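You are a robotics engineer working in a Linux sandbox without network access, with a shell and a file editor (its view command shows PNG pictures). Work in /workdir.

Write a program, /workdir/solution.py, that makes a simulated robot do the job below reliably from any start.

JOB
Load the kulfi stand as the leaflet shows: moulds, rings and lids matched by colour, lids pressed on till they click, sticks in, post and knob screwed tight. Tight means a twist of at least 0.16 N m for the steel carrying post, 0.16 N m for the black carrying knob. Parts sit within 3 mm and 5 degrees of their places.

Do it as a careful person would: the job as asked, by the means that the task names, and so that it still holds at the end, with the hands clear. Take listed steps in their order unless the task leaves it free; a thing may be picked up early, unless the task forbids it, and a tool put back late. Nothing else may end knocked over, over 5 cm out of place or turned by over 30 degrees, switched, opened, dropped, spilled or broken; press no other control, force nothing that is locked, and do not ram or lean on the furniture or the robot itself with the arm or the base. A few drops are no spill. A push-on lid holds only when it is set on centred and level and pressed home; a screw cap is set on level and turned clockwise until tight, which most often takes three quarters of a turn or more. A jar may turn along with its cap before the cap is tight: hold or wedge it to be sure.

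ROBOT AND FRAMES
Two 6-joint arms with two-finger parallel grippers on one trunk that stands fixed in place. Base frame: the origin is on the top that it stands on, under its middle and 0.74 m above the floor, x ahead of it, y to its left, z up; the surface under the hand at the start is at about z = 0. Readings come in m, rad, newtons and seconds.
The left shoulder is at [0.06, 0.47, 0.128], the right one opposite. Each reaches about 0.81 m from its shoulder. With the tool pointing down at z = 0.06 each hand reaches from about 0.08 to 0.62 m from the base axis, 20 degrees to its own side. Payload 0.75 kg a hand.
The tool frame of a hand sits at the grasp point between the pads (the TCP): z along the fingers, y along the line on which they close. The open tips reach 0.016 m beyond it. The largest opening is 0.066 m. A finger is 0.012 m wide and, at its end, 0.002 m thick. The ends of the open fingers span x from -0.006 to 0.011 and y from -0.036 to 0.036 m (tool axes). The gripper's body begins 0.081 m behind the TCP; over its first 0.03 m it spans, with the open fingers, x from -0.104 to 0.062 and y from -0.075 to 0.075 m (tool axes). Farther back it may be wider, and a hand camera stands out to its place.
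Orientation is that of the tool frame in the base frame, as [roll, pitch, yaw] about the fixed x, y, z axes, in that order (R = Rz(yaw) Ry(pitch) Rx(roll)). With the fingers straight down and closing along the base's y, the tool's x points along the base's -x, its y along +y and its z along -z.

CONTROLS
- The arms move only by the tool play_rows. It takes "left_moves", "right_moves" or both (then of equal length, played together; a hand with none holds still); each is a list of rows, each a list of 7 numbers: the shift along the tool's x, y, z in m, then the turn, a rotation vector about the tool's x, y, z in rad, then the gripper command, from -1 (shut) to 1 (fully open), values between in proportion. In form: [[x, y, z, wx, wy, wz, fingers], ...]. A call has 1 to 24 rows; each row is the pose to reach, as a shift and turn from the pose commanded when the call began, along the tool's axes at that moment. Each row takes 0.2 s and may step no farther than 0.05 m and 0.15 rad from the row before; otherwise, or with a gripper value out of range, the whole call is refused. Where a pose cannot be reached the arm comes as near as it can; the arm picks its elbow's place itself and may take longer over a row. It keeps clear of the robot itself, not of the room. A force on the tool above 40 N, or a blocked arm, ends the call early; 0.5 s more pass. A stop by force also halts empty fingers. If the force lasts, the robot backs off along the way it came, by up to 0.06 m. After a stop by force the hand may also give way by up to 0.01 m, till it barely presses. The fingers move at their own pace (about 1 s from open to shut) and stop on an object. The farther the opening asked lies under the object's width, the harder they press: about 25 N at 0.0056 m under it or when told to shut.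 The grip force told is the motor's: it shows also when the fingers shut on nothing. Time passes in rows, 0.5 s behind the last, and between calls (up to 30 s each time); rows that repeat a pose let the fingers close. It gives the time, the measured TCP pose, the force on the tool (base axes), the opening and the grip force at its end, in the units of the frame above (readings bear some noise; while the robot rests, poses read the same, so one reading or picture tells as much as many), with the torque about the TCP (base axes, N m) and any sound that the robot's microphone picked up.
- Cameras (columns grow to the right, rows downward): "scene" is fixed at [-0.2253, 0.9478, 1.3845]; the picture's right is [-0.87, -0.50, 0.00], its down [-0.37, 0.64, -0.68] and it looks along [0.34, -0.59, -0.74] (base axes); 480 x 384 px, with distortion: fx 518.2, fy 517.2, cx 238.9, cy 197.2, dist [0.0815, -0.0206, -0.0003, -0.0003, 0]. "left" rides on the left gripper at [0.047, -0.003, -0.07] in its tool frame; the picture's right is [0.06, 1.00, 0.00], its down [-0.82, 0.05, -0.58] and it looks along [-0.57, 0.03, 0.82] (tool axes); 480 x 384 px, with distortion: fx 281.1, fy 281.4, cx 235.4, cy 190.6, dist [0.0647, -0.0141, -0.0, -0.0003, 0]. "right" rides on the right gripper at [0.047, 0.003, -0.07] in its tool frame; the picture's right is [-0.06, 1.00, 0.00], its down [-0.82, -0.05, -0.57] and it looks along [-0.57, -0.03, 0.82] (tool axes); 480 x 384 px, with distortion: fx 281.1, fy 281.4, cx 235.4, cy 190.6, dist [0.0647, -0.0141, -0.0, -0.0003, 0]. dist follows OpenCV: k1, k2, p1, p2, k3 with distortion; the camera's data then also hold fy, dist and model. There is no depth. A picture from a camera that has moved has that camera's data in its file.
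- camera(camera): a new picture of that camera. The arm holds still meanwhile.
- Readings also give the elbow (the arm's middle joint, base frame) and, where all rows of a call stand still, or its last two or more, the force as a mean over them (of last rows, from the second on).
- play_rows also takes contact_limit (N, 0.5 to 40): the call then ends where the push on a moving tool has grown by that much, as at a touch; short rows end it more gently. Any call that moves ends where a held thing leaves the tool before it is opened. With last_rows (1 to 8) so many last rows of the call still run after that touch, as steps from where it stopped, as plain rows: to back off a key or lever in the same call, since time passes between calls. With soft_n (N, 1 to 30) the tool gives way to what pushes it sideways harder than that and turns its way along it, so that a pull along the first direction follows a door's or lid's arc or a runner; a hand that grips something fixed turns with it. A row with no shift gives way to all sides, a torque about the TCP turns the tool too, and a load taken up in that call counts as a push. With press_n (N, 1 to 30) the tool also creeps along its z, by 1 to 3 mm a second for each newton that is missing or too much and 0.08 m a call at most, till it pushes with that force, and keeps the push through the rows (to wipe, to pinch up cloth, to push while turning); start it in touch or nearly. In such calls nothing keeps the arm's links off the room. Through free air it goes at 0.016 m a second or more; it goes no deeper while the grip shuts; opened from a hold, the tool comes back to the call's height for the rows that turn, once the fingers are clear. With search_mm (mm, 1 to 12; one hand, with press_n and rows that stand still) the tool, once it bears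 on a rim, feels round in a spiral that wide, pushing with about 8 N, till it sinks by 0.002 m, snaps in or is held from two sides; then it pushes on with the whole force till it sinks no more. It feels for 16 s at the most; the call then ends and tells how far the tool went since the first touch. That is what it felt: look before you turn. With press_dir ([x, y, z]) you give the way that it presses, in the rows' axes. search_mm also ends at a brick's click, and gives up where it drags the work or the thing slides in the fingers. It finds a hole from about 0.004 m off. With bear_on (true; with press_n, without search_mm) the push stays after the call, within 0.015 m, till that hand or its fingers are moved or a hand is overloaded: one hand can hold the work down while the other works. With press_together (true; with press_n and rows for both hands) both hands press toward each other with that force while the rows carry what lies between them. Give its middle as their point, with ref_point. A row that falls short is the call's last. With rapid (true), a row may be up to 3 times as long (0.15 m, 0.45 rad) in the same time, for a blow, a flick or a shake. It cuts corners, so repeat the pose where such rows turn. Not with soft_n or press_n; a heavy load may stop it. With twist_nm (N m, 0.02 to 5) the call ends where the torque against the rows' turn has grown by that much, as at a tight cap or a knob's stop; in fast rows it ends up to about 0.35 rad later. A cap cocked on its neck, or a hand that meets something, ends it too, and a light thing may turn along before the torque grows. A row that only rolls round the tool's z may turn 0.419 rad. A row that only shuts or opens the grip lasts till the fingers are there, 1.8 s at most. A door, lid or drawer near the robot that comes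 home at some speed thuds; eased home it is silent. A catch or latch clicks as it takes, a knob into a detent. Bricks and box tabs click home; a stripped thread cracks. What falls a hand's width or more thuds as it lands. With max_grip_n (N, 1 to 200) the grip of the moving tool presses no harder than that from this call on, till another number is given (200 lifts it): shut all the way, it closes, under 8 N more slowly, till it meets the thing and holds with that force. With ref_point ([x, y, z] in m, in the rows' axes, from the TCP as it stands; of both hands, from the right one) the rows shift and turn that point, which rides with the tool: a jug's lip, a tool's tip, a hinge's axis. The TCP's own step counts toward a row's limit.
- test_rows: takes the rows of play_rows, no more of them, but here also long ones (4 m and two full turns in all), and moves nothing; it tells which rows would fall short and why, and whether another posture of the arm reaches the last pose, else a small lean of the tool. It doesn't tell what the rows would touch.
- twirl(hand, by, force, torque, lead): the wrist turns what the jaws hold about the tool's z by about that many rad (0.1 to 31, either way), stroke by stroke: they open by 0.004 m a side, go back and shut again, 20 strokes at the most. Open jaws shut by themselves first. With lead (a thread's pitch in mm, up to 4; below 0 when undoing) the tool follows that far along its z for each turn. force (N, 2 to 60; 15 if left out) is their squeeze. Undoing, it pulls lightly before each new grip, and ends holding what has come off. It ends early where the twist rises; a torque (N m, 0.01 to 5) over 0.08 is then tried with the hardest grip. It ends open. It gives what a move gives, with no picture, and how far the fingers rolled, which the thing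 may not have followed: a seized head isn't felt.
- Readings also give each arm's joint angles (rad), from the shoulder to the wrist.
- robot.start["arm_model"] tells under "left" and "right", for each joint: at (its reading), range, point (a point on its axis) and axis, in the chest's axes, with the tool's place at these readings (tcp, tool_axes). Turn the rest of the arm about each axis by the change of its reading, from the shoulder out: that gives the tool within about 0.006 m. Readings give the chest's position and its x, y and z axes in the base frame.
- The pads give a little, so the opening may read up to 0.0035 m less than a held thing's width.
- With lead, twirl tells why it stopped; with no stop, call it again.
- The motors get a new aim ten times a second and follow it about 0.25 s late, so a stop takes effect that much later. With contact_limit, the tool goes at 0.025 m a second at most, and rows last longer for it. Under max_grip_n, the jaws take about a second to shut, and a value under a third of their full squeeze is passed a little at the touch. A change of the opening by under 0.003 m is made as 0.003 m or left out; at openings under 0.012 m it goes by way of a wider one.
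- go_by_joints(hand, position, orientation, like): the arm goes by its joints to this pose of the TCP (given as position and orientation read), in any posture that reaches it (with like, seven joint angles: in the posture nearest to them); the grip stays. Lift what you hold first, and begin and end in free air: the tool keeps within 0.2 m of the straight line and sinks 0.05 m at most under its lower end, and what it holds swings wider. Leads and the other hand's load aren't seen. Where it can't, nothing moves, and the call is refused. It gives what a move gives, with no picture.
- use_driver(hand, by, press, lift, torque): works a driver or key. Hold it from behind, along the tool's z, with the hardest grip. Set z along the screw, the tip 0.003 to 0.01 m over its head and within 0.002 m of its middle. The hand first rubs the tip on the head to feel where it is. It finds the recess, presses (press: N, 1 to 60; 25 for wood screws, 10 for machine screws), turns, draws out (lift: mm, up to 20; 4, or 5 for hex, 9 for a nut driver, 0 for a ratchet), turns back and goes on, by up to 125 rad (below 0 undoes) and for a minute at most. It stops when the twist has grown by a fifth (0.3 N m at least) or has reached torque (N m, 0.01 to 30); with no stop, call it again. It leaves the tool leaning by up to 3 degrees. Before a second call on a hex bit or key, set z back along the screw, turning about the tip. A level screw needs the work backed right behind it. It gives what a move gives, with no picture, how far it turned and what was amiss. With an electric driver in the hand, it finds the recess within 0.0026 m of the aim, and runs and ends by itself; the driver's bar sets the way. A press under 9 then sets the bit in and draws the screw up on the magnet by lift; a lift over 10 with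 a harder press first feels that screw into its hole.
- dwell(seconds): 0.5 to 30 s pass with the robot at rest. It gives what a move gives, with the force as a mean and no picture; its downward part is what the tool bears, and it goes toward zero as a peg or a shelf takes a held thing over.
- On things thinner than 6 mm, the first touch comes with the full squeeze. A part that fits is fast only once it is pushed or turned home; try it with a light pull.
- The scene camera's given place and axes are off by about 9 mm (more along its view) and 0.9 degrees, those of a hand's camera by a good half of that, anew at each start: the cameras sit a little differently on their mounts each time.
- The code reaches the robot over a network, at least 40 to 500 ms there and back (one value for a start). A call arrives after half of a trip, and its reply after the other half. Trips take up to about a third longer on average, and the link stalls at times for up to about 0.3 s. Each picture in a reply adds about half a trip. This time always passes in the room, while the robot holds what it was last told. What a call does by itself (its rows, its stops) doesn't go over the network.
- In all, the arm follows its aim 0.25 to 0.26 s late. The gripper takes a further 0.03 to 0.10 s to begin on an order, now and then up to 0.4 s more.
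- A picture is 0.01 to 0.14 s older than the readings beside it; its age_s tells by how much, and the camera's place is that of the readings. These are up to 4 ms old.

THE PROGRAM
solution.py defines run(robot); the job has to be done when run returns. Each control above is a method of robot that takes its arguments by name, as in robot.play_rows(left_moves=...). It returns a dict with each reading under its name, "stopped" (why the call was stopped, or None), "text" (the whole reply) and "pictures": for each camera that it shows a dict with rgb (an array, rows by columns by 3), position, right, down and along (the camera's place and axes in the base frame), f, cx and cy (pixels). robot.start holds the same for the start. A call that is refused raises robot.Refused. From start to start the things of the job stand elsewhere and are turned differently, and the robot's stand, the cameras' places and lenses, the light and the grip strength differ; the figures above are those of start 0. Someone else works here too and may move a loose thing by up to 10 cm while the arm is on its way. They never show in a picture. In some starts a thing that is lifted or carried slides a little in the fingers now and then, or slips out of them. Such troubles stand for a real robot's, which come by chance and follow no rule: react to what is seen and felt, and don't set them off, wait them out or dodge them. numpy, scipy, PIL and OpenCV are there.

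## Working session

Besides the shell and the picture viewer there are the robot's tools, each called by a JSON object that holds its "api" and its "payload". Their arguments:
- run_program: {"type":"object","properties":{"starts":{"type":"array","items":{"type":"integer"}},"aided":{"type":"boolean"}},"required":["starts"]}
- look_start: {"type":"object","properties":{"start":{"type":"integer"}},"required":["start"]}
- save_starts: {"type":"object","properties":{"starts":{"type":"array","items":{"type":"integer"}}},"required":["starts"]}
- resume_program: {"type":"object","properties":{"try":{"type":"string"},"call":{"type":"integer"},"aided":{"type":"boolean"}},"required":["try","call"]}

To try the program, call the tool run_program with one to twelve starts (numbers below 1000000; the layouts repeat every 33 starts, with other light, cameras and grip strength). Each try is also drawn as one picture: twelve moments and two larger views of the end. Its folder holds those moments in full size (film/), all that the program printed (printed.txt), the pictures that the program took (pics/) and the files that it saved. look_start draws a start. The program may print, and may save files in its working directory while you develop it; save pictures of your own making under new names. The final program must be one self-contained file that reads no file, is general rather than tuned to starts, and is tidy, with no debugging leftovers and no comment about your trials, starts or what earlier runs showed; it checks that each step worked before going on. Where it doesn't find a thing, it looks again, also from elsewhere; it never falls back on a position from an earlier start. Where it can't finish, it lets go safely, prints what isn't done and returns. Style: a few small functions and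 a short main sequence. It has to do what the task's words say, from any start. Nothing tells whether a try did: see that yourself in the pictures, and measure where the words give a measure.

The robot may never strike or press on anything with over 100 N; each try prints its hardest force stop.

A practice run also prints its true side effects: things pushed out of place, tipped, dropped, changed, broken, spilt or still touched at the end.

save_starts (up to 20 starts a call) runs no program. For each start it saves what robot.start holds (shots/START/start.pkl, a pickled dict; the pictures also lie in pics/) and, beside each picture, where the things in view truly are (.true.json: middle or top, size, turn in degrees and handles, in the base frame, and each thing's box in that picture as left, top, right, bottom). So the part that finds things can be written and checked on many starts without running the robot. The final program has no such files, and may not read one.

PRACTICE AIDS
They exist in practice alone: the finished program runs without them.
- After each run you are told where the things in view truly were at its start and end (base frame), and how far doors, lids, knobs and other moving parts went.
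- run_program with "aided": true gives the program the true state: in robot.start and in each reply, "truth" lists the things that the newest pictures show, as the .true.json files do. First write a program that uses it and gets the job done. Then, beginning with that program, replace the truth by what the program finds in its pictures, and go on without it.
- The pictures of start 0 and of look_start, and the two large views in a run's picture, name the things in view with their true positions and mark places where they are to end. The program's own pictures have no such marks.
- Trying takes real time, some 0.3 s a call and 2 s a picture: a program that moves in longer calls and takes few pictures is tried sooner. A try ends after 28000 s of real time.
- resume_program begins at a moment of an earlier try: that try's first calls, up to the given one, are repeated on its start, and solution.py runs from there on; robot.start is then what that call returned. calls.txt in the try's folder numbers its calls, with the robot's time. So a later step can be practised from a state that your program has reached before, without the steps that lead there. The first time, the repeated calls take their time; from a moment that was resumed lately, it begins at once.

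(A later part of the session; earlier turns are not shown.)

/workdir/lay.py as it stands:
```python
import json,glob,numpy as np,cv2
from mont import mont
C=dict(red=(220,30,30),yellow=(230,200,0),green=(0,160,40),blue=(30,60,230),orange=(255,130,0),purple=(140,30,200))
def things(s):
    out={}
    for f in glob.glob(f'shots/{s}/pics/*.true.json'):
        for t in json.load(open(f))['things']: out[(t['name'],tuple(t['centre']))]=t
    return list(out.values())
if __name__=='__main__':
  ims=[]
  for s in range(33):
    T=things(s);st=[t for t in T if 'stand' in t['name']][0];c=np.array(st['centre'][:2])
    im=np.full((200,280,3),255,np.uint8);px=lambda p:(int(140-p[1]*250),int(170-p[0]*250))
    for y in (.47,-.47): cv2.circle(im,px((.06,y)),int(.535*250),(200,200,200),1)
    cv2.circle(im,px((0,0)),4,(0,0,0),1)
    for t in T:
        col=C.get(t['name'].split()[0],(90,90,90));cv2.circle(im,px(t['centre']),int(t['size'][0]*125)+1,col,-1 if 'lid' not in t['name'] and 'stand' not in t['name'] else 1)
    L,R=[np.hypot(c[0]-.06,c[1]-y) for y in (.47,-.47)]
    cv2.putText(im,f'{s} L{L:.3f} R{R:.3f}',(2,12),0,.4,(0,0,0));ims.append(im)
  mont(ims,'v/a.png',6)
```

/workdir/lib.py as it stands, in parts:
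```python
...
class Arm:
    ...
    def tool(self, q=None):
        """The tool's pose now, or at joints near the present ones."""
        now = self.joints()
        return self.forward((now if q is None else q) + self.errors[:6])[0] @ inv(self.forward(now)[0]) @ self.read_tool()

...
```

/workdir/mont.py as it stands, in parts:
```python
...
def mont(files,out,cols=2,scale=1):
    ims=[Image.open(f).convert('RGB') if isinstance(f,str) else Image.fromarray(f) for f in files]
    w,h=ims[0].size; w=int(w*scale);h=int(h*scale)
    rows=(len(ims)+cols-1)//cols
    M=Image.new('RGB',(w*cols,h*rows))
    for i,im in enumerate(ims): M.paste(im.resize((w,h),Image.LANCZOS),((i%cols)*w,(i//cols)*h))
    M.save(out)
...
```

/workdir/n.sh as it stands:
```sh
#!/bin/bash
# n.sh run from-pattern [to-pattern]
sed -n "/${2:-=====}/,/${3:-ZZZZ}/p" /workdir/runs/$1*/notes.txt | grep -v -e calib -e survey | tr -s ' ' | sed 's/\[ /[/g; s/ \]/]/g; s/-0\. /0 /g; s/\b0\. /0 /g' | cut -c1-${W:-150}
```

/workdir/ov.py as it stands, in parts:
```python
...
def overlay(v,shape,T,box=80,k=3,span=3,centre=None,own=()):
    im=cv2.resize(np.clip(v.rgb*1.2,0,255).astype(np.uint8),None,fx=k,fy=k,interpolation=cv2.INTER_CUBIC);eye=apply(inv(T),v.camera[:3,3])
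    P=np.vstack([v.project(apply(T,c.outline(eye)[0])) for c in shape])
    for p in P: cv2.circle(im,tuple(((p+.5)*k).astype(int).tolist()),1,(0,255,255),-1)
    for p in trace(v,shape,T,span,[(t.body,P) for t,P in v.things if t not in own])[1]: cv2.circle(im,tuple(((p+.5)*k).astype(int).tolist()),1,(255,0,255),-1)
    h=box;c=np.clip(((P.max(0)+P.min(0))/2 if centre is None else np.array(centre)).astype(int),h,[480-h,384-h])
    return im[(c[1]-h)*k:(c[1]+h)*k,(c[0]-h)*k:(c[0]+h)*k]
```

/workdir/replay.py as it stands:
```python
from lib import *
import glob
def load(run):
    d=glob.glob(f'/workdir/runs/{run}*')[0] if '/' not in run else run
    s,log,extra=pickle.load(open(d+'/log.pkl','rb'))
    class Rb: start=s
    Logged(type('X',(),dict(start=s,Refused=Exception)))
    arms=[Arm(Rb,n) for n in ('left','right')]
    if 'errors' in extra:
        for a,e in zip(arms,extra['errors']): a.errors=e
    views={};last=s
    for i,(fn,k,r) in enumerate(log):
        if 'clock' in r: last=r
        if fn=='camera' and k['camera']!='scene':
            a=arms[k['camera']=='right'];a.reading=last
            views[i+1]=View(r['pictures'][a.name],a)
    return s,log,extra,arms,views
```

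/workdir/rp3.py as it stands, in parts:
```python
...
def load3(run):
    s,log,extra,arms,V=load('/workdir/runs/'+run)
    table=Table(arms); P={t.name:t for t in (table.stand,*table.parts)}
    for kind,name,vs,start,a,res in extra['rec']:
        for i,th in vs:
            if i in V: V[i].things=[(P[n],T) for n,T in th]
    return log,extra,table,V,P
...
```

```bash
cd /workdir; W=200 ./n.sh 027_start114 "===== post" | head -90; echo ......; W=200 ./n.sh 027_start115 "CHECKPOINT Mould" | grep -B8 -A3 "TROUBLE" | head -120
```

```text
 598 ===== post clock None real 1105 cpu 88
 601 measure post 43 0.9 [1.7 -1.8 0.7 0 0 -0.] [0.4707 0.3442 0.0052]
 601 plan post 0.75 lean 0.5 turn -0.0
 603 measure post 37 0.77 [1.6 -0.5 -0.3 0 0 -0.] [0.4723 0.3437 0.005]
 606 settle take [-0.3 -1.2 0.5]
 607 grip 0.0248 33.2
 610 in hand post 8 20 0.56 [-0.4 0.1 1.2 -0.6 39.6 0.] w 0.0248
 610 stand True 1 168 0.46 [-1. -0.2 -0.3 -0.3 -0.1 -4.1] [0.3777 -0.0647 -0.0003] yaw -1.6
 613 in hand post 8 29 0.71 [0.2 -0.1 0.4 -4. -29.1 -0.] w 0.0248
 616 in hand post 8 30 0.59 [1.7 0 -0.6 -3.8 -16.4 -0.] w 0.0248
 619 in hand post 8 34 0.58 [3.2 0.1 -1.3 -0.7 -21.3 -0.] w 0.0248
 619 stand True 1 246 0.42 [-0.3 -0.1 -0.7 -0.3 -0.1 -5.] [0.3777 -0.0644 -0.0007] yaw -1.605
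 625 settle bring [0.3 -1. 0.] -2.2
 626 sink [0.4 -1. 3.8] z 67.7 [-3.8 6.6 3.2]
 627 sink [1.5 -2.3 5.4] z 67.8 [1.7 -1.8 9.2]
 629 TROUBLE it did not go in
 629 ===== post clock 942.0 real 1172 cpu 96
 631 in hand post 8 28 0.41 [2.7 0.3 -0.9 -8.3 -17.1 -0.] w 0.0248
 631 stand True 1 168 0.46 [0.3 0.1 -0.2 -0.2 -0.2 4.2] [0.3777 -0.0646 -0.0002] yaw -1.601
 634 in hand post 8 38 0.51 [1.4 0 -0.5 -3.8 -19.9 -0.] w 0.0248
 637 in hand post 8 39 0.51 [2.3 0.1 -1.1 11.5 -11.4 0.] w 0.0248
 640 in hand post 8 40 0.52 [-2.1 -0.6 1. -17.8 13. 0.] w 0.0248
 640 stand True 1 288 0.48 [0.3 0.3 -0.4 -0.3 -0.5 -1.4] [0.378 -0.0649 -0.0004] yaw -1.603
 644 settle bring [0.3 0 0.] 12.2
 645 sink [-1.5 1.9 -3.2] z 61.0 [-6. 10.4 -3.5]
 646 sink [-1.2 1.5 3.8] z 62.0 [-3.5 5.4 -1.8]
 649 CHECKPOINT post_on
 649 screw left 0.55 1.6
 649 screw right 0.0 5.4
 652 stand True 1 159 0.44 [0.3 0.3 -0.1 -0.1 0.3 2.4] [0.3783 -0.0652 -0.0001] yaw -1.6
 655 stand True 1 135 0.49 [0.6 -1.4 -0.1 -0.1 -0.3 1.4] [0.3769 -0.0657 -0.0001] yaw -1.599
 658 settle grip_in_place [0.5 -0.4 0.1]
 660 grip 0.0 26.2
 663 TROUBLE the fingers missed it
 663 CHECKPOINT post_on
 663 screw left 0.55 1.6
 663 screw right 0.0 5.4
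 666 stand True 1 158 0.43 [-0.5 1.3 0 0 0.3 -2.3] [0.3781 -0.0653 -0.] yaw -1.601
 669 stand True 1 145 0.5 [0.7 -1.4 0 -0.3 -0.3 3.2] [0.3767 -0.0659 0.] yaw -1.598
 676 settle grip_in_place [0.6 0 2.3]
 678 grip 0.0 21.5
 681 TROUBLE the fingers missed it
 681 CHECKPOINT post_on
 681 screw left 0.55 1.6
 681 screw right 0.0 5.4
 684 stand True 1 154 0.41 [-0.8 1.2 -0.2 0 0.2 -3.1] [0.3779 -0.0652 -0.0002] yaw -1.601
 687 stand True 1 150 0.5 [0.7 -1.2 0 -0.2 -0.2 3.2] [0.3767 -0.0659 -0.] yaw -1.598
 692 settle grip_in_place [0.2 0.2 0.6]
 694 grip 0.0 22.9
 697 TROUBLE the fingers missed it
 697 CHECKPOINT post_on
 697 screw left 0.55 1.6
 697 screw right 0.0 5.4
 700 stand True 1 155 0.41 [-0.7 1.3 -0.1 -0.1 0.2 -3.] [0.378 -0.0652 -0.0001] yaw -1.601
 703 stand True 1 136 0.47 [0.6 -1.2 -0.2 -0.1 -0.3 2.8] [0.3767 -0.0658 -0.0002] yaw -1.598
 705 settle grip_in_place [-0.9 -0.2 -0.1]
 707 grip 0.0 21.2
 710 TROUBLE the fingers missed it
 710 CHECKPOINT post_on
 710 screw left 0.55 1.6
 710 screw right 0.0 5.4
 713 stand True 1 158 0.42 [-0.5 1.2 -0.1 0 0.2 -2.6] [0.3779 -0.0653 -0.0001] yaw -1.601
 716 stand True 1 141 0.51 [0.5 -1. 0 -0.1 -0.3 1.8] [0.3769 -0.0658 -0.] yaw -1.599
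 724 settle grip_in_place [-1.2 0.5 0.3]
 726 grip 0.0 23.2
 729 TROUBLE the fingers missed it
 729 CHECKPOINT post_on
 729 screw left 0.55 1.6
 729 screw right 0.0 5.4
 732 stand True 1 160 0.43 [-0.8 1.1 -0.1 0.1 0.2 -1.7] [0.3781 -0.065 -0.0001] yaw -1.601
 735 stand True 1 135 0.48 [0.9 -1.3 -0.2 -0.1 -0.2 2.8] [0.3767 -0.0659 -0.0002] yaw -1.598
 738 settle grip_in_place [-0.7 -0.3 0.8]
 740 grip 0.0 24.2
 743 TROUBLE the fingers missed it
 745 END real 1361 cpu 116
......
 98 stand True 1 42 1.0 [0 0 0 0 0 0.4] [0.4135 -0.0256 -0.] yaw 1.32
 102 settle bring [0.7 -0.5 0.] 3.2
 104 sink [-0.5 -1. -0.8] z 8.7 [-4.8 6.6 2.7]
 105 stand False 1 22 0.71 [0.2 0.4 -0.2 0.1 -0.1 -3.] [0.4132 -0.0253 -0.0002] yaw 1.32
 105 refind
 107 stand False 1 10 0.91 [0.5 -0.3 0 0 0 1.1] [0.4139 -0.0252 -0.] yaw 1.32
 109 stand False 7 0 0.0 [0 0 0 0 0 0.] [0.4135 -0.0256 0.] yaw 1.32
 111 stand False 7 0 0.0 [0 0 0 0 0 0.] [0.4135 -0.0256 0.] yaw 1.32
 111 TROUBLE the stand is nowhere to be seen
 111 ===== orange mould clock None real 235 cpu 25
 113 in hand orange mould 8 56 0.62 [1.1 -0.5 -0.4 19.5 -10. 0.] w 0.0409
 113 stand True 1 31 0.94 [0 -0.4 0 0 0 1.] [0.4139 -0.0257 -0.] yaw 1.321
--
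 117 settle bring [-0.3 -0.2 0.] 5.8
 119 sink [-1.2 0.4 3.6] z 13.1 [-1.6 3.3 0.3]
 120 sink [-1.5 0.3 4.4] z 12.4 [-3.2 4.2 0.9]
 121 stand False 1 23 0.92 [-0.2 1.1 -0.2 0.1 -0.1 0.5] [0.4129 -0.0256 -0.0002] yaw 1.321
 121 refind
 123 stand False 1 11 0.92 [0.6 0.2 0 0 0 -0.7] [0.4139 -0.025 -0.] yaw 1.321
 125 stand False 7 0 0.0 [0 0 0 0 0 0.] [0.4139 -0.0257 0.] yaw 1.321
 127 stand False 7 0 0.0 [0 0 0 0 0 0.] [0.4139 -0.0257 0.] yaw 1.321
 127 TROUBLE the stand is nowhere to be seen
 127 ===== orange mould clock None real 276 cpu 29
 129 in hand orange mould 8 54 0.61 [0.8 0.4 -0.3 -5. -8.6 -0.] w 0.0409
 129 stand True 1 32 0.97 [0.3 0.1 0 0 0 -1.6] [0.4139 -0.0254 -0.] yaw 1.32
--
 132 stand True 1 32 0.97 [0 0 0 0 0 -0.1] [0.4139 -0.0254 0.] yaw 1.319
 134 settle bring [0 0.5 0.] 9.7
 136 sink [-0.5 -0.3 0.3] z 9.8 [-1.4 -0.5 1.7]
 137 stand False 1 22 0.71 [0.1 0.6 -0.4 0.2 -0.2 -0.8] [0.4134 -0.0251 -0.0004] yaw 1.319
 137 refind
 139 stand False 1 12 0.92 [0.1 -0.2 0 0 0 0.7] [0.4141 -0.0253 0.] yaw 1.319
 141 stand False 7 0 0.0 [0 0 0 0 0 0.] [0.4139 -0.0254 0.] yaw 1.319
 143 stand False 7 0 0.0 [0 0 0 0 0 0.] [0.4139 -0.0254 0.] yaw 1.319
 143 TROUBLE the stand is nowhere to be seen
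 143 ===== orange mould clock None real 316 cpu 34
 145 in hand orange mould 8 55 0.61 [0.3 0 -0.2 2.4 -9.6 0.] w 0.0409
 145 stand True 1 30 0.88 [0.4 0.5 0 0 0 0.9] [0.4134 -0.0249 0.] yaw 1.32
--
 148 stand True 1 30 0.88 [0 0 0 0 0 -0.1] [0.4134 -0.0249 0.] yaw 1.32
 149 settle bring [0.5 -0.2 0.] 4.5
 151 sink [-0.4 -0.4 3.] z 12.5 [-1.4 2.7 0.7]
 152 stand False 1 24 0.89 [-0.5 0 -0.2 0.1 -0.1 -4.6] [0.4133 -0.0254 -0.0002] yaw 1.32
 152 refind
 154 stand False 1 11 0.92 [0.3 -0.7 0 0 0 2.7] [0.4142 -0.0248 0.] yaw 1.32
 156 stand False 7 0 0.0 [0 0 0 0 0 0.] [0.4134 -0.0249 0.] yaw 1.32
 158 stand False 7 0 0.0 [0 0 0 0 0 0.] [0.4134 -0.0249 0.] yaw 1.32
 158 TROUBLE the stand is nowhere to be seen
 158 ===== orange mould clock None real 356 cpu 39
 160 in hand orange mould 8 55 0.62 [0.3 -0.1 -0.2 3.9 -17.7 0.] w 0.0409
 160 stand True 1 33 0.94 [-0.1 -0.1 0 0 0 1.6] [0.4135 -0.025 0.] yaw 1.322
```

```bash
cd /workdir; cat mock.py; cat rp3.py; cat ov.py; cat t3.py; nproc; free -g
```

```text
import sys, pickle, types, time, traceback
import numpy as np
from lay import things
src=''.join(open(f).read() for f in sorted(__import__('glob').glob('src/[a-w]_*.py')))
def trial(n):
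    M=types.ModuleType('m'); exec(compile(src,'sol','exec'),M.__dict__)
    start=pickle.load(open(f'shots/{n}/start.pkl','rb')); rng=np.random.default_rng(n); TH=things(n); out=[]
    class Robot:
        class Refused(Exception): pass
        def __init__(s):
            s.start=start; s.k={a:M.Arm(s,a) for a in ('left','right')}; s.C={a:k.read_tool() for a,k in s.k.items()}
            s.q={a:k.joints() for a,k in s.k.items()}; s.aim=dict(s.q); s.w={a:.066 for a in s.k}; s.n=0; s.rows=0; s.turn=0; s.tw=0
            s.G={a:M.inv(k.forward(k.joints())[0])@k.read_tool() for a,k in s.k.items()}
        def reply(s,**x):
            s.n+=1; r=dict(start,stopped=None); r.update(x)
            for a,k in s.k.items():
                T=k.forward(s.q[a])[0]@s.G[a]; q7=np.zeros(7); q7[M.JOINTS]=s.q[a]
                r.update({a+'_position':T[:3,3],a+'_orientation':M.Rotation.from_matrix(T[:3,:3]).as_euler('xyz'),a+'_joint angles':q7,a+'_width':s.w[a],a+'_torque':[0,0,s.tw]})
            return r
        def dwell(s,**k): return s.reply()
        def play_rows(s,**kw):
            a=[x for x in kw if 'moves' in x][0][:-6]; k=s.k[a]; rows=np.array(kw[a+'_moves']); last=np.eye(4); s.rows+=len(rows)
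            for row in rows:
                d=M.untwist(M.inv(last)@M.twist(row[:6])); last=M.twist(row[:6])
                if M.norm(d[:3])>.05 or M.norm(d[3:])>.15: out.append('REFUSED'); raise s.Refused('row')
                Cr=s.C[a]@last@M.inv(s.G[a]); aim=s.aim[a]
                for _ in range(3):
                    T,J=k.forward(aim); aim=aim+np.linalg.solve(J.T@J+1e-6*np.eye(6),J.T@np.r_[Cr[:3,3]-T[:3,3],M.untwist(Cr@M.inv(T))[3:]])
                s.aim[a]=aim; sag,st=k.slack(aim); s.q[a]=np.clip(s.q[a],aim+sag-st,aim+sag+st)
            s.C[a]=s.C[a]@last; g=rows[-1,6]; s.w[a]=cur[0].width-.001 if g==-1 else (g+1)*.033
            s.tw=.35 if g==-1 else .05
            if 'twist_nm' in kw and cur[0].turned>cur[0].thread/M.PITCH-1: 
                s.C[a]=k.forward(s.q[a])[0]@s.G[a]; return s.reply(stopped='twist')
            return s.reply(heard='snap') if len(rows)==2 and np.allclose(rows[0],rows[1]) and (g>-1 or rng.random()<.15) else s.reply()
    cur=[None]; R=Robot(); tab=[]
    M.Arm.look=lambda s: types.SimpleNamespace(arm=s,tool=s.tool(),things=[])
    M.measure=lambda part,views,start,*a: start
    M.check_grip=lambda arm,view: 0
    M.Table.see_stand=lambda t,v: True
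    def calibrate(t):
        st=[x for x in TH if 'stand' in x['name']][0]; t.stand.found=M.pose((*st['centre'][:2],0),(0,0,np.radians(st['yaw']))); t.busy=t.right; tab.append(t)
        for a in t.arms: a.go(M.parked(a))
    def survey(t,arm,shift=0):
        used=[np.array(x['centre'][:2]) for x in TH]; sticks=[x for x in TH if 'stick' in x['name'] and 'rack' not in x['name'] and 'hold' not in x['name']]
        for p in t.parts:
            if t.arm_for(p) is not arm or p.found is not None: continue
            c=[x for x in TH if not isinstance(p,M.Stick) and p.name.split()[0] in x['name'] and p.name.split()[-1]==x['name'].split()[-1] and 'stand' not in x['name']]
            if isinstance(p,M.Stick) and sticks: c=[sticks.pop()]
            if c: xy=c[0]['centre'][:2]
            else:
                while True:
                    xy=arm.shoulder[:2]+rng.uniform(.22,.5)*M.heading(-arm.side*rng.uniform(0,1.3))[:2]
                    if min(M.norm(xy-u) for u in used)>.08 and M.norm(xy-t.stand.point(0)[:2])>.17: used.append(xy); break
            p.found=M.pose((*xy,p.rest))
        t.bare[arm.name]=np.array([arm.shoulder*[1,1,0]+r*M.heading(np.array(-arm.side*b)) for r in (.25,.35,.45) for b in np.arange(-.3,1.6,.15)])
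    M.calibrate=calibrate; M.Table.survey=survey
    for name in ('load','screw_tight'):
        def wrap(f):
            def g(t,p,*a):
                cur[0]=p
                try: return f(t,p,*a)
                except M.Trouble as e: out.append(f'{p.name}: {e} @{traceback.extract_tb(e.__traceback__)[2].name}'); raise
            return g
        setattr(M,name,wrap(getattr(M,name)))
    sd=M.set_down; M.set_down=lambda t,a:(out.append('relay %s %s'%(a.load.name,a.load.found[:2,3].round(2))),sd(t,a))
    sf=M.stroke_for; leans=[]; M.stroke_for=lambda a,p:(r:=sf(a,p),leans.append(round(float(r[0]),2)))[0]
    t0=time.time(); M.run(R)
    print(n,R.n,'calls',R.rows,'rows %.0fs'%(time.time()-t0),leans,out,flush=True)
for n in map(int,sys.argv[1:]): trial(n)
from ov import *
def load3(run):
    s,log,extra,arms,V=load('/workdir/runs/'+run)
    table=Table(arms); P={t.name:t for t in (table.stand,*table.parts)}
    for kind,name,vs,start,a,res in extra['rec']:
        for i,th in vs:
            if i in V: V[i].things=[(P[n],T) for n,T in th]
    return log,extra,table,V,P
def crop(v,point,h=60,k=4,gain=1.3):
    im=cv2.resize(np.clip(v.lens['rgb']*gain,0,255).astype(np.uint8),None,fx=k,fy=k,interpolation=cv2.INTER_CUBIC)
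    c=np.clip(v.project(np.array(point)).astype(int),h,[480-h,384-h])
    return im[(c[1]-h)*k:(c[1]+h)*k,(c[0]-h)*k:(c[0]+h)*k]
from replay import *
from mont import mont
def overlay(v,shape,T,box=80,k=3,span=3,centre=None,own=()):
    im=cv2.resize(np.clip(v.rgb*1.2,0,255).astype(np.uint8),None,fx=k,fy=k,interpolation=cv2.INTER_CUBIC);eye=apply(inv(T),v.camera[:3,3])
    P=np.vstack([v.project(apply(T,c.outline(eye)[0])) for c in shape])
    for p in P: cv2.circle(im,tuple(((p+.5)*k).astype(int).tolist()),1,(0,255,255),-1)
    for p in trace(v,shape,T,span,[(t.body,P) for t,P in v.things if t not in own])[1]: cv2.circle(im,tuple(((p+.5)*k).astype(int).tolist()),1,(255,0,255),-1)
    h=box;c=np.clip(((P.max(0)+P.min(0))/2 if centre is None else np.array(centre)).astype(int),h,[480-h,384-h])
    return im[(c[1]-h)*k:(c[1]+h)*k,(c[0]-h)*k:(c[0]+h)*k]
from rp3 import *
for run in ('026_start71','026_start67','026_start84'):
    log,extra,table,V,P=load3(run)
    ids=[vs[0][0] for kind,name,vs,*_ in extra['rec'] if kind=='grip' and name=='knob']
    post=P['post']; post.done=True
    for a,b in zip(ids[::2],ids[1::2]):
        views=[V[a],V[b]]
        st=[T for t,T in V[b].things if t.name=='stand'][0]; table.stand.found=st
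        for v in views: v.things=[(t,post.pose if t is post else T) for t,T in v.things]
        out=[]
        for vs in (views[:1],views):
            r=measure(post,vs,post.pose); out.append(NOTES[-1][17:45]); out.append(None if r is None else mm((r-post.pose)[:3,3]))
        print(run,a,b,*out)
2
               total        used        free      shared  buff/cache   available
Mem:               3           0           3           0           0           3
Swap:              0           0           0
```

```bash
cd /workdir; cat replay.py mont.py; W=200 ./n.sh 027_start115 "CHECKPOINT Mould" | head -20; W=200 ./n.sh 027_start115 "CHECKPOINT Mould" | sed -n '60,100p'; grep -E "survey|calib" runs/027_start115/notes.txt | cut -c1-330
```

```text
from lib import *
import glob
def load(run):
    d=glob.glob(f'/workdir/runs/{run}*')[0] if '/' not in run else run
    s,log,extra=pickle.load(open(d+'/log.pkl','rb'))
    class Rb: start=s
    Logged(type('X',(),dict(start=s,Refused=Exception)))
    arms=[Arm(Rb,n) for n in ('left','right')]
    if 'errors' in extra:
        for a,e in zip(arms,extra['errors']): a.errors=e
    views={};last=s
    for i,(fn,k,r) in enumerate(log):
        if 'clock' in r: last=r
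        if fn=='camera' and k['camera']!='scene':
            a=arms[k['camera']=='right'];a.reading=last
            views[i+1]=View(r['pictures'][a.name],a)
    return s,log,extra,arms,views
import sys
from PIL import Image
def mont(files,out,cols=2,scale=1):
    ims=[Image.open(f).convert('RGB') if isinstance(f,str) else Image.fromarray(f) for f in files]
    w,h=ims[0].size; w=int(w*scale);h=int(h*scale)
    rows=(len(ims)+cols-1)//cols
    M=Image.new('RGB',(w*cols,h*rows))
    for i,im in enumerate(ims): M.paste(im.resize((w,h),Image.LANCZOS),((i%cols)*w,(i//cols)*h))
    M.save(out)
if __name__=='__main__':
    mont(sys.argv[4:],sys.argv[1],int(sys.argv[2]),float(sys.argv[3]))
 83 CHECKPOINT Mould
 83 ===== orange mould clock None real 173 cpu 19
 85 measure orange mould 122 0.97 [3.1 -2.2 -3.4 0 0 -0.] [0.3371 0.2838 -0.0004]
 85 plan orange mould 0.765 lean 0.65 turn 0.3
 87 measure orange mould 98 0.77 [-0.6 -0.5 0.7 0 0 -0.] [0.3365 0.2833 0.0003]
 91 settle take [0.1 -0.4 -0.2]
 92 grip 0.0409 32.5
 95 in hand orange mould 8 52 0.58 [1.2 -0.1 0.5 6. 3.9 -0.] w 0.0409
 95 stand True 1 42 1.0 [0.3 0.3 0 0 0 1.5] [0.4135 -0.0256 0.] yaw 1.32
 98 in hand orange mould 8 50 0.56 [-0.2 0 0 2.3 4.7 0.] w 0.0409
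 98 stand True 1 42 1.0 [0 0 0 0 0 0.4] [0.4135 -0.0256 -0.] yaw 1.32
 102 settle bring [0.7 -0.5 0.] 3.2
 104 sink [-0.5 -1. -0.8] z 8.7 [-4.8 6.6 2.7]
 105 stand False 1 22 0.71 [0.2 0.4 -0.2 0.1 -0.1 -3.] [0.4132 -0.0253 -0.0002] yaw 1.32
 105 refind
 107 stand False 1 10 0.91 [0.5 -0.3 0 0 0 1.1] [0.4139 -0.0252 -0.] yaw 1.32
 109 stand False 7 0 0.0 [0 0 0 0 0 0.] [0.4135 -0.0256 0.] yaw 1.32
 111 stand False 7 0 0.0 [0 0 0 0 0 0.] [0.4135 -0.0256 0.] yaw 1.32
 111 TROUBLE the stand is nowhere to be seen
 111 ===== orange mould clock None real 235 cpu 25
 158 ===== orange mould clock None real 356 cpu 39
 160 in hand orange mould 8 55 0.62 [0.3 -0.1 -0.2 3.9 -17.7 0.] w 0.0409
 160 stand True 1 33 0.94 [-0.1 -0.1 0 0 0 1.6] [0.4135 -0.025 0.] yaw 1.322
 163 in hand orange mould 8 55 0.6 [1.5 -0.5 -0.3 0.1 -0.9 0.] w 0.0409
 163 stand True 1 32 0.89 [0 0 0 0 0 0.2] [0.4135 -0.025 0.] yaw 1.322
 170 settle bring [-0.1 -0.1 0.] -2.4
 172 sink [-0.8 -2.3 4.3] z 13.8 [1.2 -1.8 2.9]
 173 sink [-1.9 -1.5 3.6] z 11.6 [-0.7 0.7 1.7]
 174 stand True 1 29 0.81 [-0.5 0.5 -0.3 0.2 -0.1 -3.] [0.4129 -0.0254 -0.0003] yaw 1.319
 174 release [-1.9 -1.5 3.1] vs nominal [-1.2 -0.9 3.4]
 178 measure orange mould 87 0.81 [-1.9 -1.3 -0.6 -2.4 5.4 -0.] [0.4631 -0.0751 0.0076]
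 178 ===== blue mould clock None real 396 cpu 42
 180 measure blue mould 152 0.87 [1.1 -4.6 -3.3 0 0 0.] [0.1581 0.0684 -0.0003]
 180 plan blue mould 0.69 lean 0.6 turn -0.0
 182 measure blue mould 107 0.84 [-0.2 -1.4 0.2 0 0 -0.] [0.1579 0.067 -0.0001]
 186 settle take [1.2 -0.4 0.4]
 187 grip 0.0397 33.0
 190 in hand blue mould 8 58 0.69 [-1.3 -0.3 1.9 -35.1 2.8 0.] w 0.0397
 190 stand True 1 67 0.73 [-0.5 -1.3 0 0 0 4.9] [0.414 -0.0262 0.] yaw 1.324
 193 in hand blue mould 8 61 0.72 [1. 0.5 -0.3 -9.4 -3.7 -0.] w 0.0397
 193 stand True 1 107 0.7 [0.1 0 -0.2 0.2 -0.2 -2.1] [0.4141 -0.0261 -0.0002] yaw 1.322
 194 settle bring [0.4 0.2 0.] 4.1
 196 sink [0 0.8 0.9] z 10.2 [-4.2 6.8 -0.2]
 197 stand True 1 33 0.46 [0.3 0.7 0 0.1 0 -9.5] [0.4134 -0.0256 -0.] yaw 1.312
 197 release [0 0.8 1.9] vs nominal [1.2 0.2 1.7]
 201 measure blue mould 83 0.78 [0.5 0.1 -0.1 -4.5 3.3 0.] [0.3976 -0.0919 0.0084]
 201 ===== purple mould clock None real 452 cpu 48
 203 measure purple mould 112 0.9 [0.5 -0.4 2. 0 0 0.] [0.4485 0.2316 0.005]
 203 plan purple mould 0.375 lean 0.45 turn -0.0
 205 measure purple mould 110 0.81 [-0.1 -0.5 0.6 0 0 -0.] [0.4484 0.2311 0.0056]
 208 settle take [1.3 0 0.9]
 209 grip 0.0409 33.1
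 212 in hand purple mould 8 79 0.83 [-0.4 -0.1 0.4 -15.7 7.4 0.] w 0.0409
 212 stand True 1 81 0.63 [1.6 -0.3 -0.1 0 0 3.8] [0.4141 -0.0241 -0.0001] yaw 1.316
 215 in hand purple mould 1 75 0.89 [0.4 0.1 -0.2 -0.4 -2.6 0.] w 0.0409
 215 stand True 1 99 0.49 [-0.5 0.4 -0.3 0.3 0 -1.8] [0.4136 -0.0245 -0.0003] yaw 1.314
 218 settle bring [-0.1 -0.1 0.] 6.2
 220 sink [-0.7 0.1 4.5] z 13.7 [-4.3 2.9 -0.1]
 221 sink [-1. 0.6 4.4] z 12.1 [1.1 -1. 1.8]
 222 stand True 1 38 0.54 [-1. 0 -0.1 0.1 0 3.8] [0.4134 -0.0255 -0.0001] yaw 1.318
 222 release [-1. 0.6 3.9] vs nominal [-0.7 1.3 3.7]
  21 calib [ 0.4191 -0.021 ] [2.3 1.1 3.2 1.2 2.2 0.9 1.4 1.5 2.9 1.6 0.8] [  2.6   3.8  -2.  -75.8   1.1  -3.9  -0.4  -0.3   8.7  -6.5   5.    1.9]
  42 calib [ 0.4137 -0.026 ] [2.7 1.8 2.9 2.6 2.9 1.3 2.1 2.  3.6 1.8 1.9 2.6 1.5 2.6 2.  2.2 0.7 2.3 2.1 3.1 1.6 1.6] [ 15.7   2.8  -3.2  -5.8 -46.6   5.7   2.1  -1.1  -2.4  14.2  -6.2   1.8]
  62   survey scores red lid [0.94, 0.19]
  62   survey scores yellow lid [0.92, 0.29]
  62   survey scores green lid [0.93, 0.31]
  62   survey scores blue lid [0.89, 0.25, 0.25]
  62   survey scores orange lid [0.93, 0.15]
  62   survey scores purple lid [0.93, 0.19]
  62   survey scores red mould's stick [0.75, 0.74, 0.73, 0.71, 0.68, 0.63, 0.06, 0.06]
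  62 survey right [('red', [0.352, -0.289]), ('yel', [0.22, -0.349]), ('gre', [0.214, -0.064]), ('blu', [0.322, -0.442]), ('ora', [0.397, -0.208]), ('pur', [0.178, -0.19]), ('red', [0.469, -0.358]), ('yel', [0.466, -0.247]), ('gre', [0.532, -0.352]), ('blu', [0.523, -0.244]), ('ora', [0.526, -0.298]), ('pur', [0.466, -0.304])]
  83   survey scores red mould [0.35]
  83   survey scores yellow mould [0.34, 0.09, 0.06]
  83   survey scores green mould [0.48]
  83   survey scores blue mould [0.24]
  83   survey scores orange mould [0.22]
  83   survey scores purple mould [0.41]
  83   survey scores post [0.61, 0.17, 0.17]
  83   survey scores knob [0.8, 0.19, 0.18]
  83 survey left [('red', [0.376, 0.151]), ('yel', [0.184, 0.274]), ('gre', [0.448, 0.151]), ('blu', [0.157, 0.073]), ('ora', [0.334, 0.286]), ('pur', [0.448, 0.232]), ('pos', [0.493, 0.334]), ('kno', [0.361, 0.409])]
```

```bash
cd /workdir; cat > t5.py <<'E'
from rp3 import *
log,extra,table,V,P=load3('027_start115')
ims=[]
for i in (95,98,105,107,109,111):
    v=V[i]; st=[T for t,T in v.things if t.name=='stand'][0]
    ims.append(overlay(v,table.stand.shape,st,box=180,k=2,centre=(240,192),own=[table.stand]))
mont(ims,'v/a.png',3,0.75)
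E
python3 t5.py
```

```text
(no output)
```

View /workdir/v/a.png

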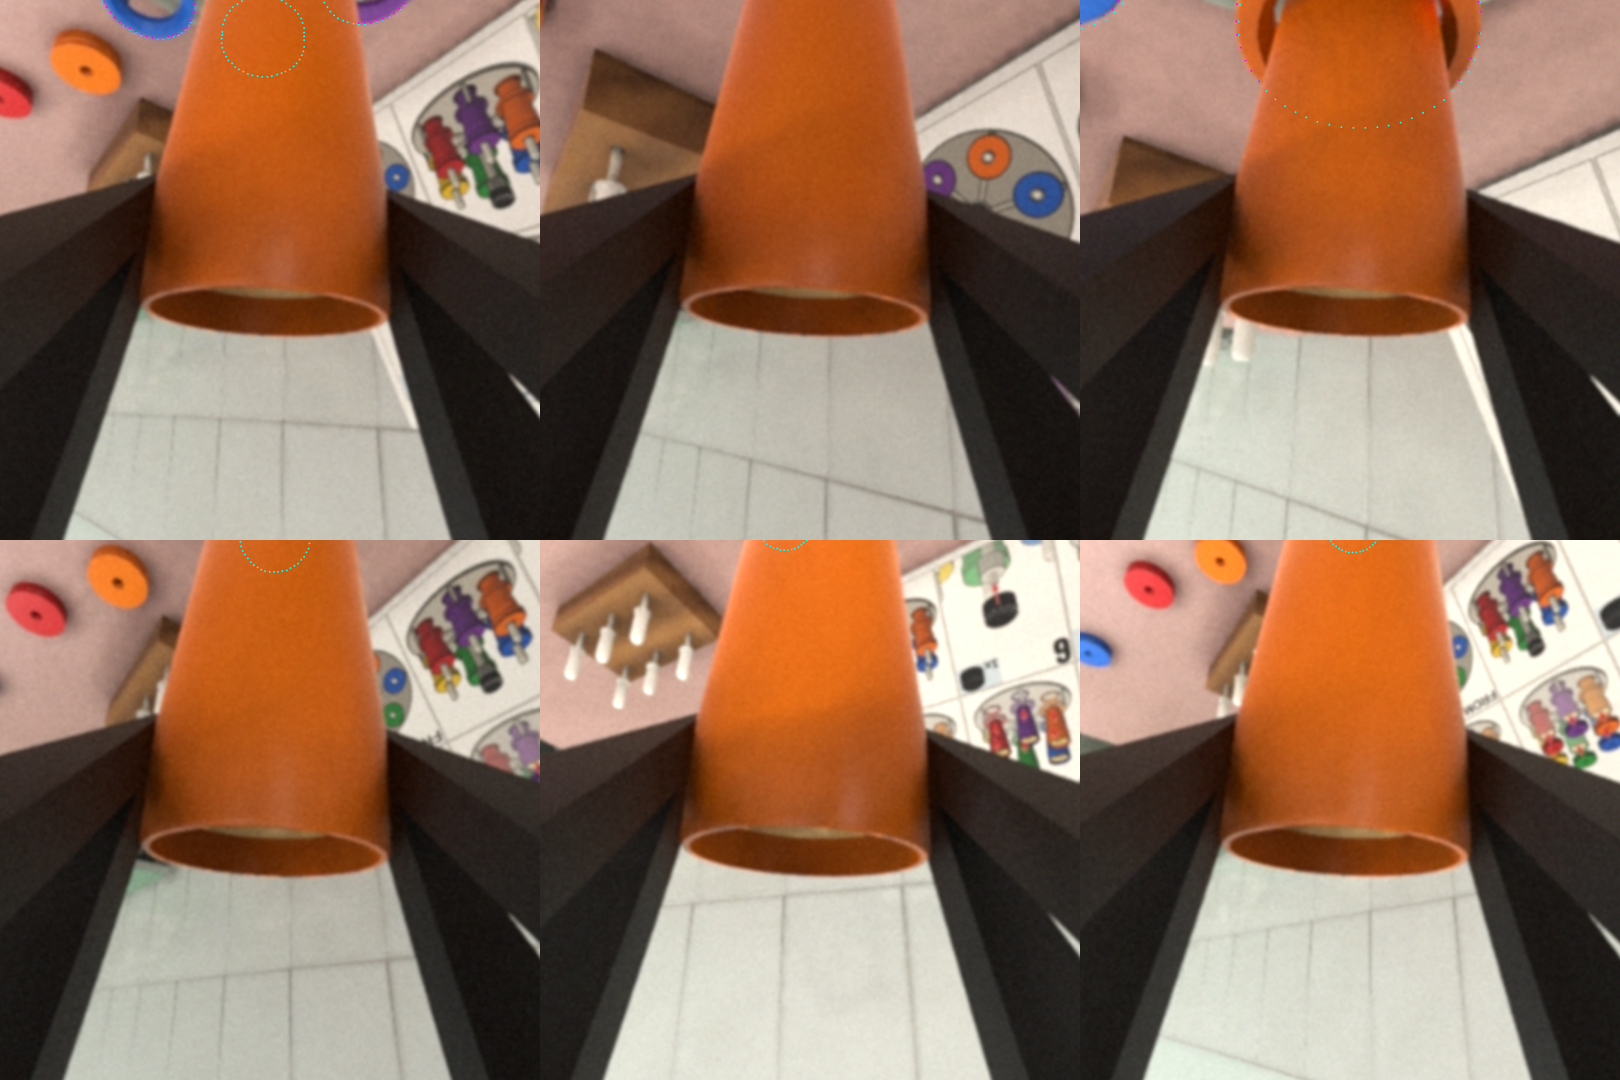

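```bash
cd /workdir; cat > t5.py <<'E'
from rp3 import *
log,extra,table,V,P=load3('027_start114')
ims=[]
for kind,name,vs,start,a,res in extra['rec']:
    if kind=='grip' and name=='post' and vs[0][0] in (610,613,619,631,637,640):
        v=V[vs[0][0]]
        ims.append(overlay(v,P['post'].body,v.tool@res,box=190,k=2,centre=(240,192),own=[P['post']]))
mont(ims,'v/a.png',3,0.75)
E
python3 t5.py
```

```text
(no output)
```

View /workdir/v/a.png

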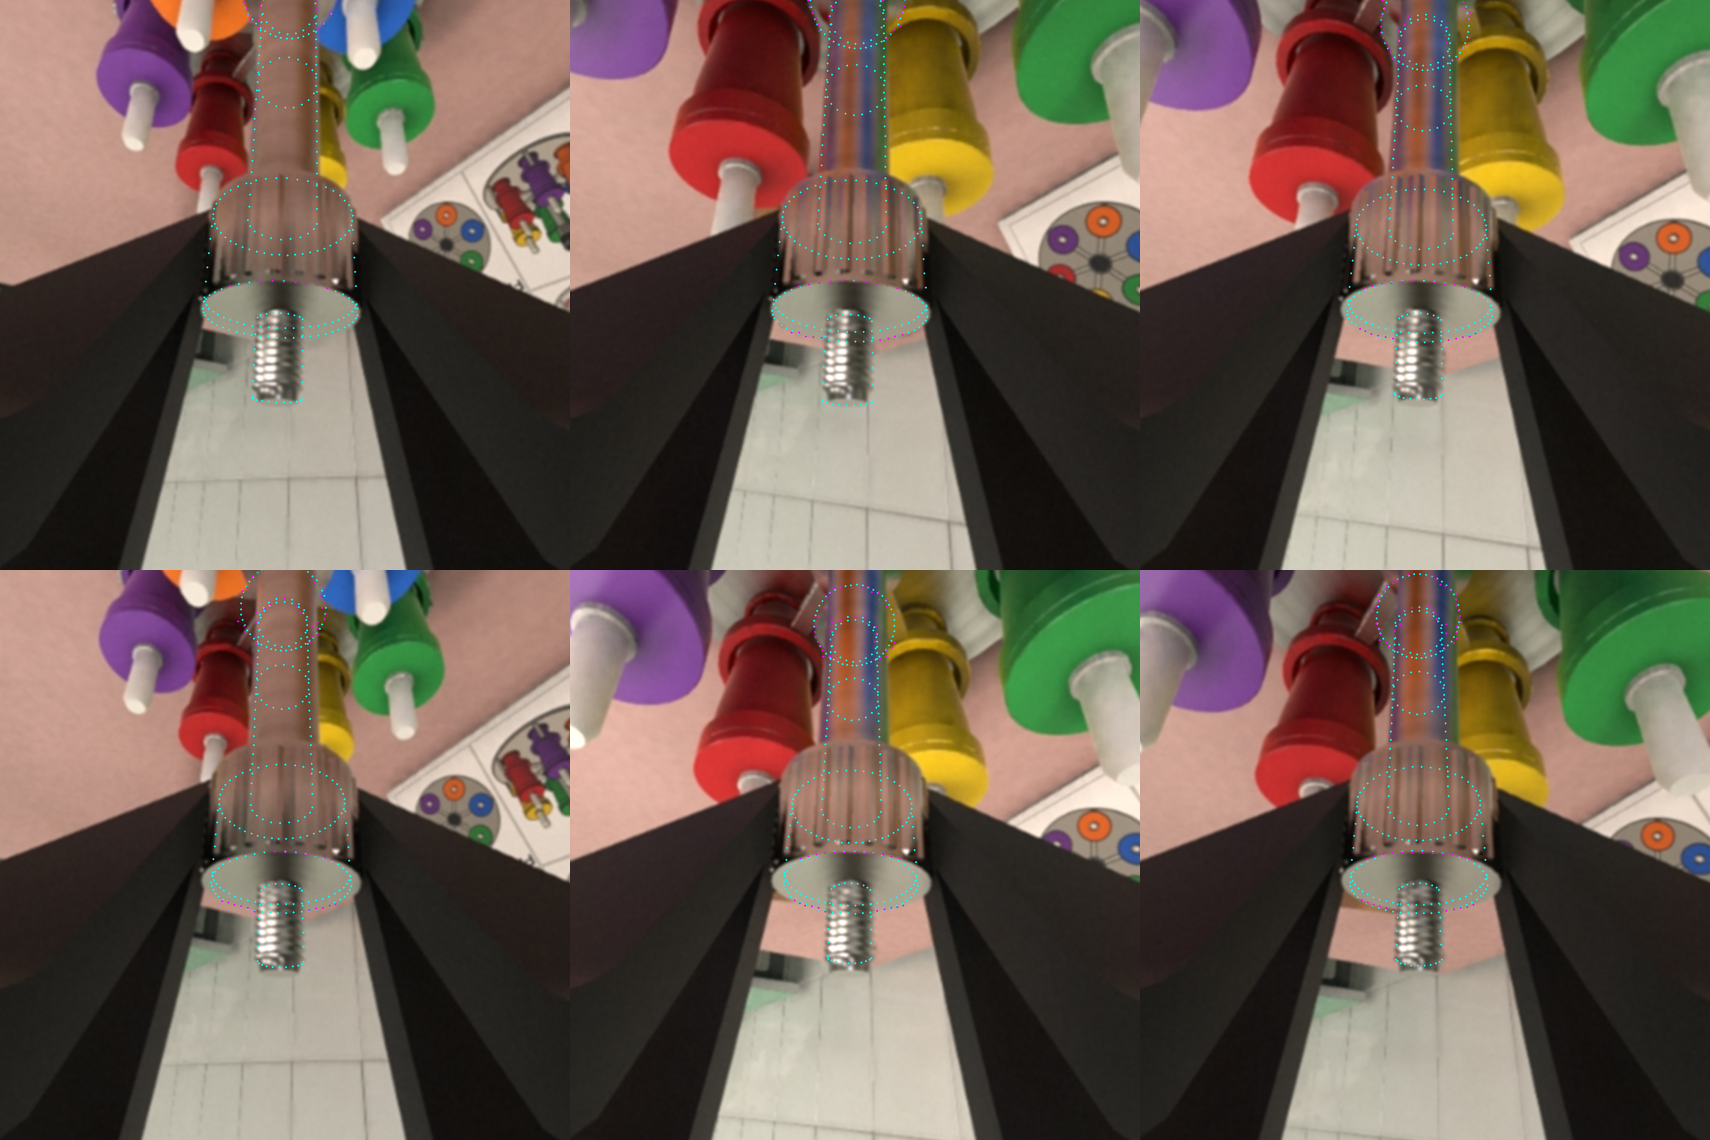

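```bash
cd /workdir; W=200 ./n.sh 027_start111 "===== blue lid" | grep -v "^ *[0-9]* *press" | head -90 | cut -c1-170; ls shots/12 shots/12/pics; python3 -c "
from lay import things
for t in things(12): print(t['name'], [round(x,3) for x in t['centre']])"
```

```text
 219 ===== blue lid clock None real 474 cpu 46
 222 measure blue lid 53 0.95 [-0.5 0.9 -0.5 0 0 -0.] [0.2675 -0.2491 -0.0005]
 222 plan blue lid 1.139 lean 0.7 turn -0.3
 224 measure blue lid 56 1.0 [0.9 1.6 0.7 0 0 0.] [0.2684 -0.2475 0.0002]
 228 settle take [1. 0.5 0.7]
 229 grip 0.0477 32.5
 232 in hand blue lid 1 39 1.0 [-1.1 0.2 2.1 0.5 7.7 0.] w 0.0477
 232 measure blue mould 84 0.86 [-0.4 -0.4 -0.7 0 0 0.] [0.3118 0.1715 0.008]
 235 in hand blue lid 1 27 1.0 [0 0 -0.1 2.4 -4.6 -0.] w 0.0477
 235 measure blue mould 127 0.77 [-0.4 -0.4 -0.6 0 0 0.] [0.3118 0.1715 0.0081]
 238 settle bring [0.2 0 0.] 9.7
 239 sink [1.4 1.7 7.5] z 105.0 [-4. -9.7 2.3]
 240 sink [1.6 2.7 9.4] z 105.5 [0.8 1.1 5.5]
 242 TROUBLE it did not go in
 242 ===== blue lid clock 418.9 real 523 cpu 49
 244 in hand blue lid 1 37 0.95 [0.1 0 0.1 1.6 9.4 0.] w 0.0477
 244 measure blue mould 89 0.91 [-0.8 -0.1 -1. 0 0 0.] [0.3121 0.1719 0.0077]
 247 in hand blue lid 1 29 1.0 [-0.1 0 0 -1.3 1.3 -0.] w 0.0477
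 247 measure blue mould 133 0.76 [-0.6 -0.3 -0.7 0 0 0.] [0.3119 0.1717 0.008]
 253 settle bring [0.6 0.7 0.] 8.9
 254 sink [0.3 2.2 7.2] z 104.8 [-0.8 -1.4 3.1]
 255 sink [0.4 2.3 8.] z 104.1 [-2.9 -4.5 3.3]
 257 TROUBLE it did not go in
 257 ===== blue lid clock 439.0 real 550 cpu 50
 259 in hand blue lid 4 35 0.88 [0.1 -0.2 -0.4 3.9 32.2 -0.] w 0.0468
 259 measure blue mould 89 0.89 [-0.7 -0.1 -0.8 0 0 0.] [0.3121 0.1719 0.0079]
 262 in hand blue lid 1 27 0.96 [-0.7 0 0.1 -0.7 5.9 0.] w 0.0468
 262 measure blue mould 123 0.75 [-0.5 -0.2 -0.6 0 0 0.] [0.312 0.1717 0.0081]
 265 settle bring [-0.1 0.1 0.] 15.1
 266 sink [0.8 1.4 7.3] z 104.9 [0.8 -0.9 3.6]
 267 sink [0.8 2. 7.5] z 103.6 [-4.1 -8.9 4.4]
 269 TROUBLE it did not go in
 269 ===== blue lid clock 456.0 real 575 cpu 51
 271 in hand blue lid 8 34 0.87 [1.6 -0.1 -0.5 4.4 37.7 0.] w 0.0468
 271 measure blue mould 87 0.92 [-0.4 0.1 -0.2 0 0 -0.] [0.3123 0.1716 0.0085]
 274 in hand blue lid 1 26 0.9 [-0.8 0 0.3 0.5 11. -0.] w 0.0468
 274 measure blue mould 123 0.7 [-0.5 0 -0.4 0 0 -0.] [0.3122 0.1716 0.0083]
 275 settle bring [-0.1 -0.3 0.] 4.0
 276 sink [-0.8 -0.3 -0.4] z 97.2 [-0.4 -0.2 2.2]
 279 ! play_rows None {'heard': 'snap'}
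 279 release [0 0 -0.2] vs nominal [-1.2 -1. -0.2]
 282 ===== green lid clock 474.3 real 599 cpu 52
 284 measure green lid 56 1.0 [0 3.2 -0.7 0 0 -0.] [0.115 0.0652 -0.0007]
 284 plan green lid 16.3588 lean 0.85 turn 1.5
 284 plan green lid 16.3422 lean 0.85 turn 1.5
 287 measure green lid 56 1.0 [-3.3 -3.9 1.2 0 0 0.] [0.1117 0.0614 0.0005]
 290 ! play_rows stopped in row 1 (right hand): the force on the tool passed its limit at 43 N (the readings are from after the stop); the commanded pose is now the measu
 293 ! play_rows stopped in row 1 (right hand): the force on the tool passed its limit at 42 N (the readings are from after the stop); the commanded pose is now the measu
 297 ! play_rows stopped in row 1 (right hand): the force on the tool passed its limit at 40 N (the readings are from after the stop); the commanded pose is now the measu
 299 ! play_rows stopped in row 10 (right hand): the force on the tool passed its limit at 44 N (the readings are from after the stop); the commanded pose is now the meas
 299 TROUBLE the right hand met something or lost its load
 299 ===== green lid clock 503.9 real 635 cpu 56
 302 measure green lid 56 1.0 [2.7 3.7 -0.9 0 0 0.] [0.1144 0.065 -0.0004]
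 302 plan green lid 15.9922 lean 0.85 turn 1.5
 302 plan green lid 15.9755 lean 0.85 turn 1.5
 305 measure green lid 56 1.0 [-2.5 -3.8 0.8 0 0 -0.] [0.1119 0.0612 0.0004]
 308 ! play_rows stopped in row 1 (right hand): the force on the tool passed its limit at 42 N (the readings are from after the stop); the commanded pose is now the measu
 311 ! play_rows stopped in row 1 (right hand): the force on the tool passed its limit at 42 N (the readings are from after the stop); the commanded pose is now the measu
 315 ! play_rows stopped in row 1 (right hand): the force on the tool passed its limit at 43 N (the readings are from after the stop); the commanded pose is now the measu
 317 ! play_rows stopped in row 9 (right hand): the force on the tool passed its limit at 48 N (the readings are from after the stop); the commanded pose is now the measu
 317 TROUBLE the right hand met something or lost its load
 317 ===== green lid clock 538.0 real 675 cpu 61
 320 measure green lid 56 1.0 [2.9 4.1 -0.9 0 0 -0.] [0.1148 0.0654 -0.0005]
 320 plan green lid 16.2832 lean 0.85 turn 1.5
 320 plan green lid 16.2665 lean 0.85 turn 1.5
 323 measure green lid 56 1.0 [-3. -4.3 1. 0 0 -0.] [0.1118 0.0611 0.0005]
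 326 ! play_rows stopped in row 1 (right hand): the force on the tool passed its limit at 40 N (the readings are from after the stop); the commanded pose is now the measu
 333 ! play_rows stopped in row 1 (right hand): the force on the tool passed its limit at 40 N (the readings are from after the stop); the commanded pose is now the measu
 335 ! play_rows stopped in row 10 (right hand): the force on the tool passed its limit at 40 N (the readings are from after the stop); the commanded pose is now the meas
 335 TROUBLE the right hand met something or lost its load
 335 ===== green lid clock 572.6 real 718 cpu 65
 338 measure green lid 56 1.0 [2.7 4.3 -1.2 0 0 0.] [0.1146 0.0654 -0.0007]
 338 plan green lid 16.1515 lean 0.85 turn 1.5
 338 plan green lid 16.1348 lean 0.85 turn 1.5
 341 measure green lid 56 1.0 [-2.8 -4.3 1. 0 0 -0.] [0.1118 0.0611 0.0003]
 344 ! play_rows stopped in row 1 (right hand): the force on the tool passed its limit at 41 N (the readings are from after the stop); the commanded pose is now the measu
 347 ! play_rows stopped in row 1 (right hand): the force on the tool passed its limit at 45 N (the readings are from after the stop); the commanded pose is now the measu
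 350 ! play_rows stopped in row 1 (right hand): the force on the tool passed its limit at 42 N (the readings are from after the stop); the commanded pose is now the measu
 353 ! play_rows stopped in row 7 (right hand): the force on the tool passed its limit at 47 N (the readings are from after the stop); the commanded pose is now the measu
 353 TROUBLE the right hand met something or lost its load
 353 ===== green lid clock 606.1 real 757 cpu 70
 356 measure green lid 56 1.0 [3.1 4.6 -0.9 0 0 0.] [0.1149 0.0657 -0.0006]
 356 plan green lid 16.4294 lean 0.85 turn 1.5
 356 plan green lid 16.4128 lean 0.85 turn 1.5
 359 measure green lid 56 1.0 [-3.1 -4.4 1. 0 0 0.] [0.1118 0.0614 0.0004]
 362 ! play_rows stopped in row 1 (right hand): the force on the tool passed its limit at 41 N (the readings are from after the stop); the commanded pose is now the measu
 365 ! play_rows stopped in row 1 (right hand): the force on the tool passed its limit at 40 N (the readings are from after the stop); the commanded pose is now the measu
 369 ! play_rows stopped in row 1 (right hand): the force on the tool passed its limit at 51 N (the readings are from after the stop); the commanded pose is now the measu
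 371 ! play_rows stopped in row 9 (right hand): the force on the tool passed its limit at 40 N (the readings are from after the stop); the commanded pose is now the measu
 371 TROUBLE the right hand met something or lost its load
shots/12:
pics
start.pkl

shots/12/pics:
000_left.json
000_left.png
000_left.true.json
000_right.json
000_right.png
000_right.true.json
000_scene.json
000_scene.png
000_scene.true.json
kulfi stand [0.32, 0.1, 0.034]
red kulfi mould [0.31, 0.239, 0.048]
kulfi stick [0.439, -0.106, 0.051]
yellow kulfi mould [0.074, 0.319, 0.048]
kulfi stick [0.419, -0.156, 0.051]
green kulfi mould [0.422, 0.244, 0.048]
kulfi stick [0.398, -0.207, 0.051]
blue kulfi mould [0.065, 0.191, 0.048]
kulfi stick [0.495, -0.128, 0.051]
orange kulfi mould [0.345, 0.382, 0.054]
kulfi stick [0.474, -0.179, 0.051]
purple kulfi mould [0.42, 0.377, 0.054]
kulfi stick [0.453, -0.23, 0.051]
red mould lid [0.302, -0.163, 0.007]
yellow mould lid [0.096, -0.294, 0.007]
green mould lid [0.12, 0.062, 0.007]
```

```bash
cd /workdir; python3 -c "
from PIL import Image
import glob
im=Image.open(glob.glob('shots/12/pics/*scene.png')[0]).resize((1440,1152),Image.LANCZOS); im.save('v/a.png')"
```

```text
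(no output)
```

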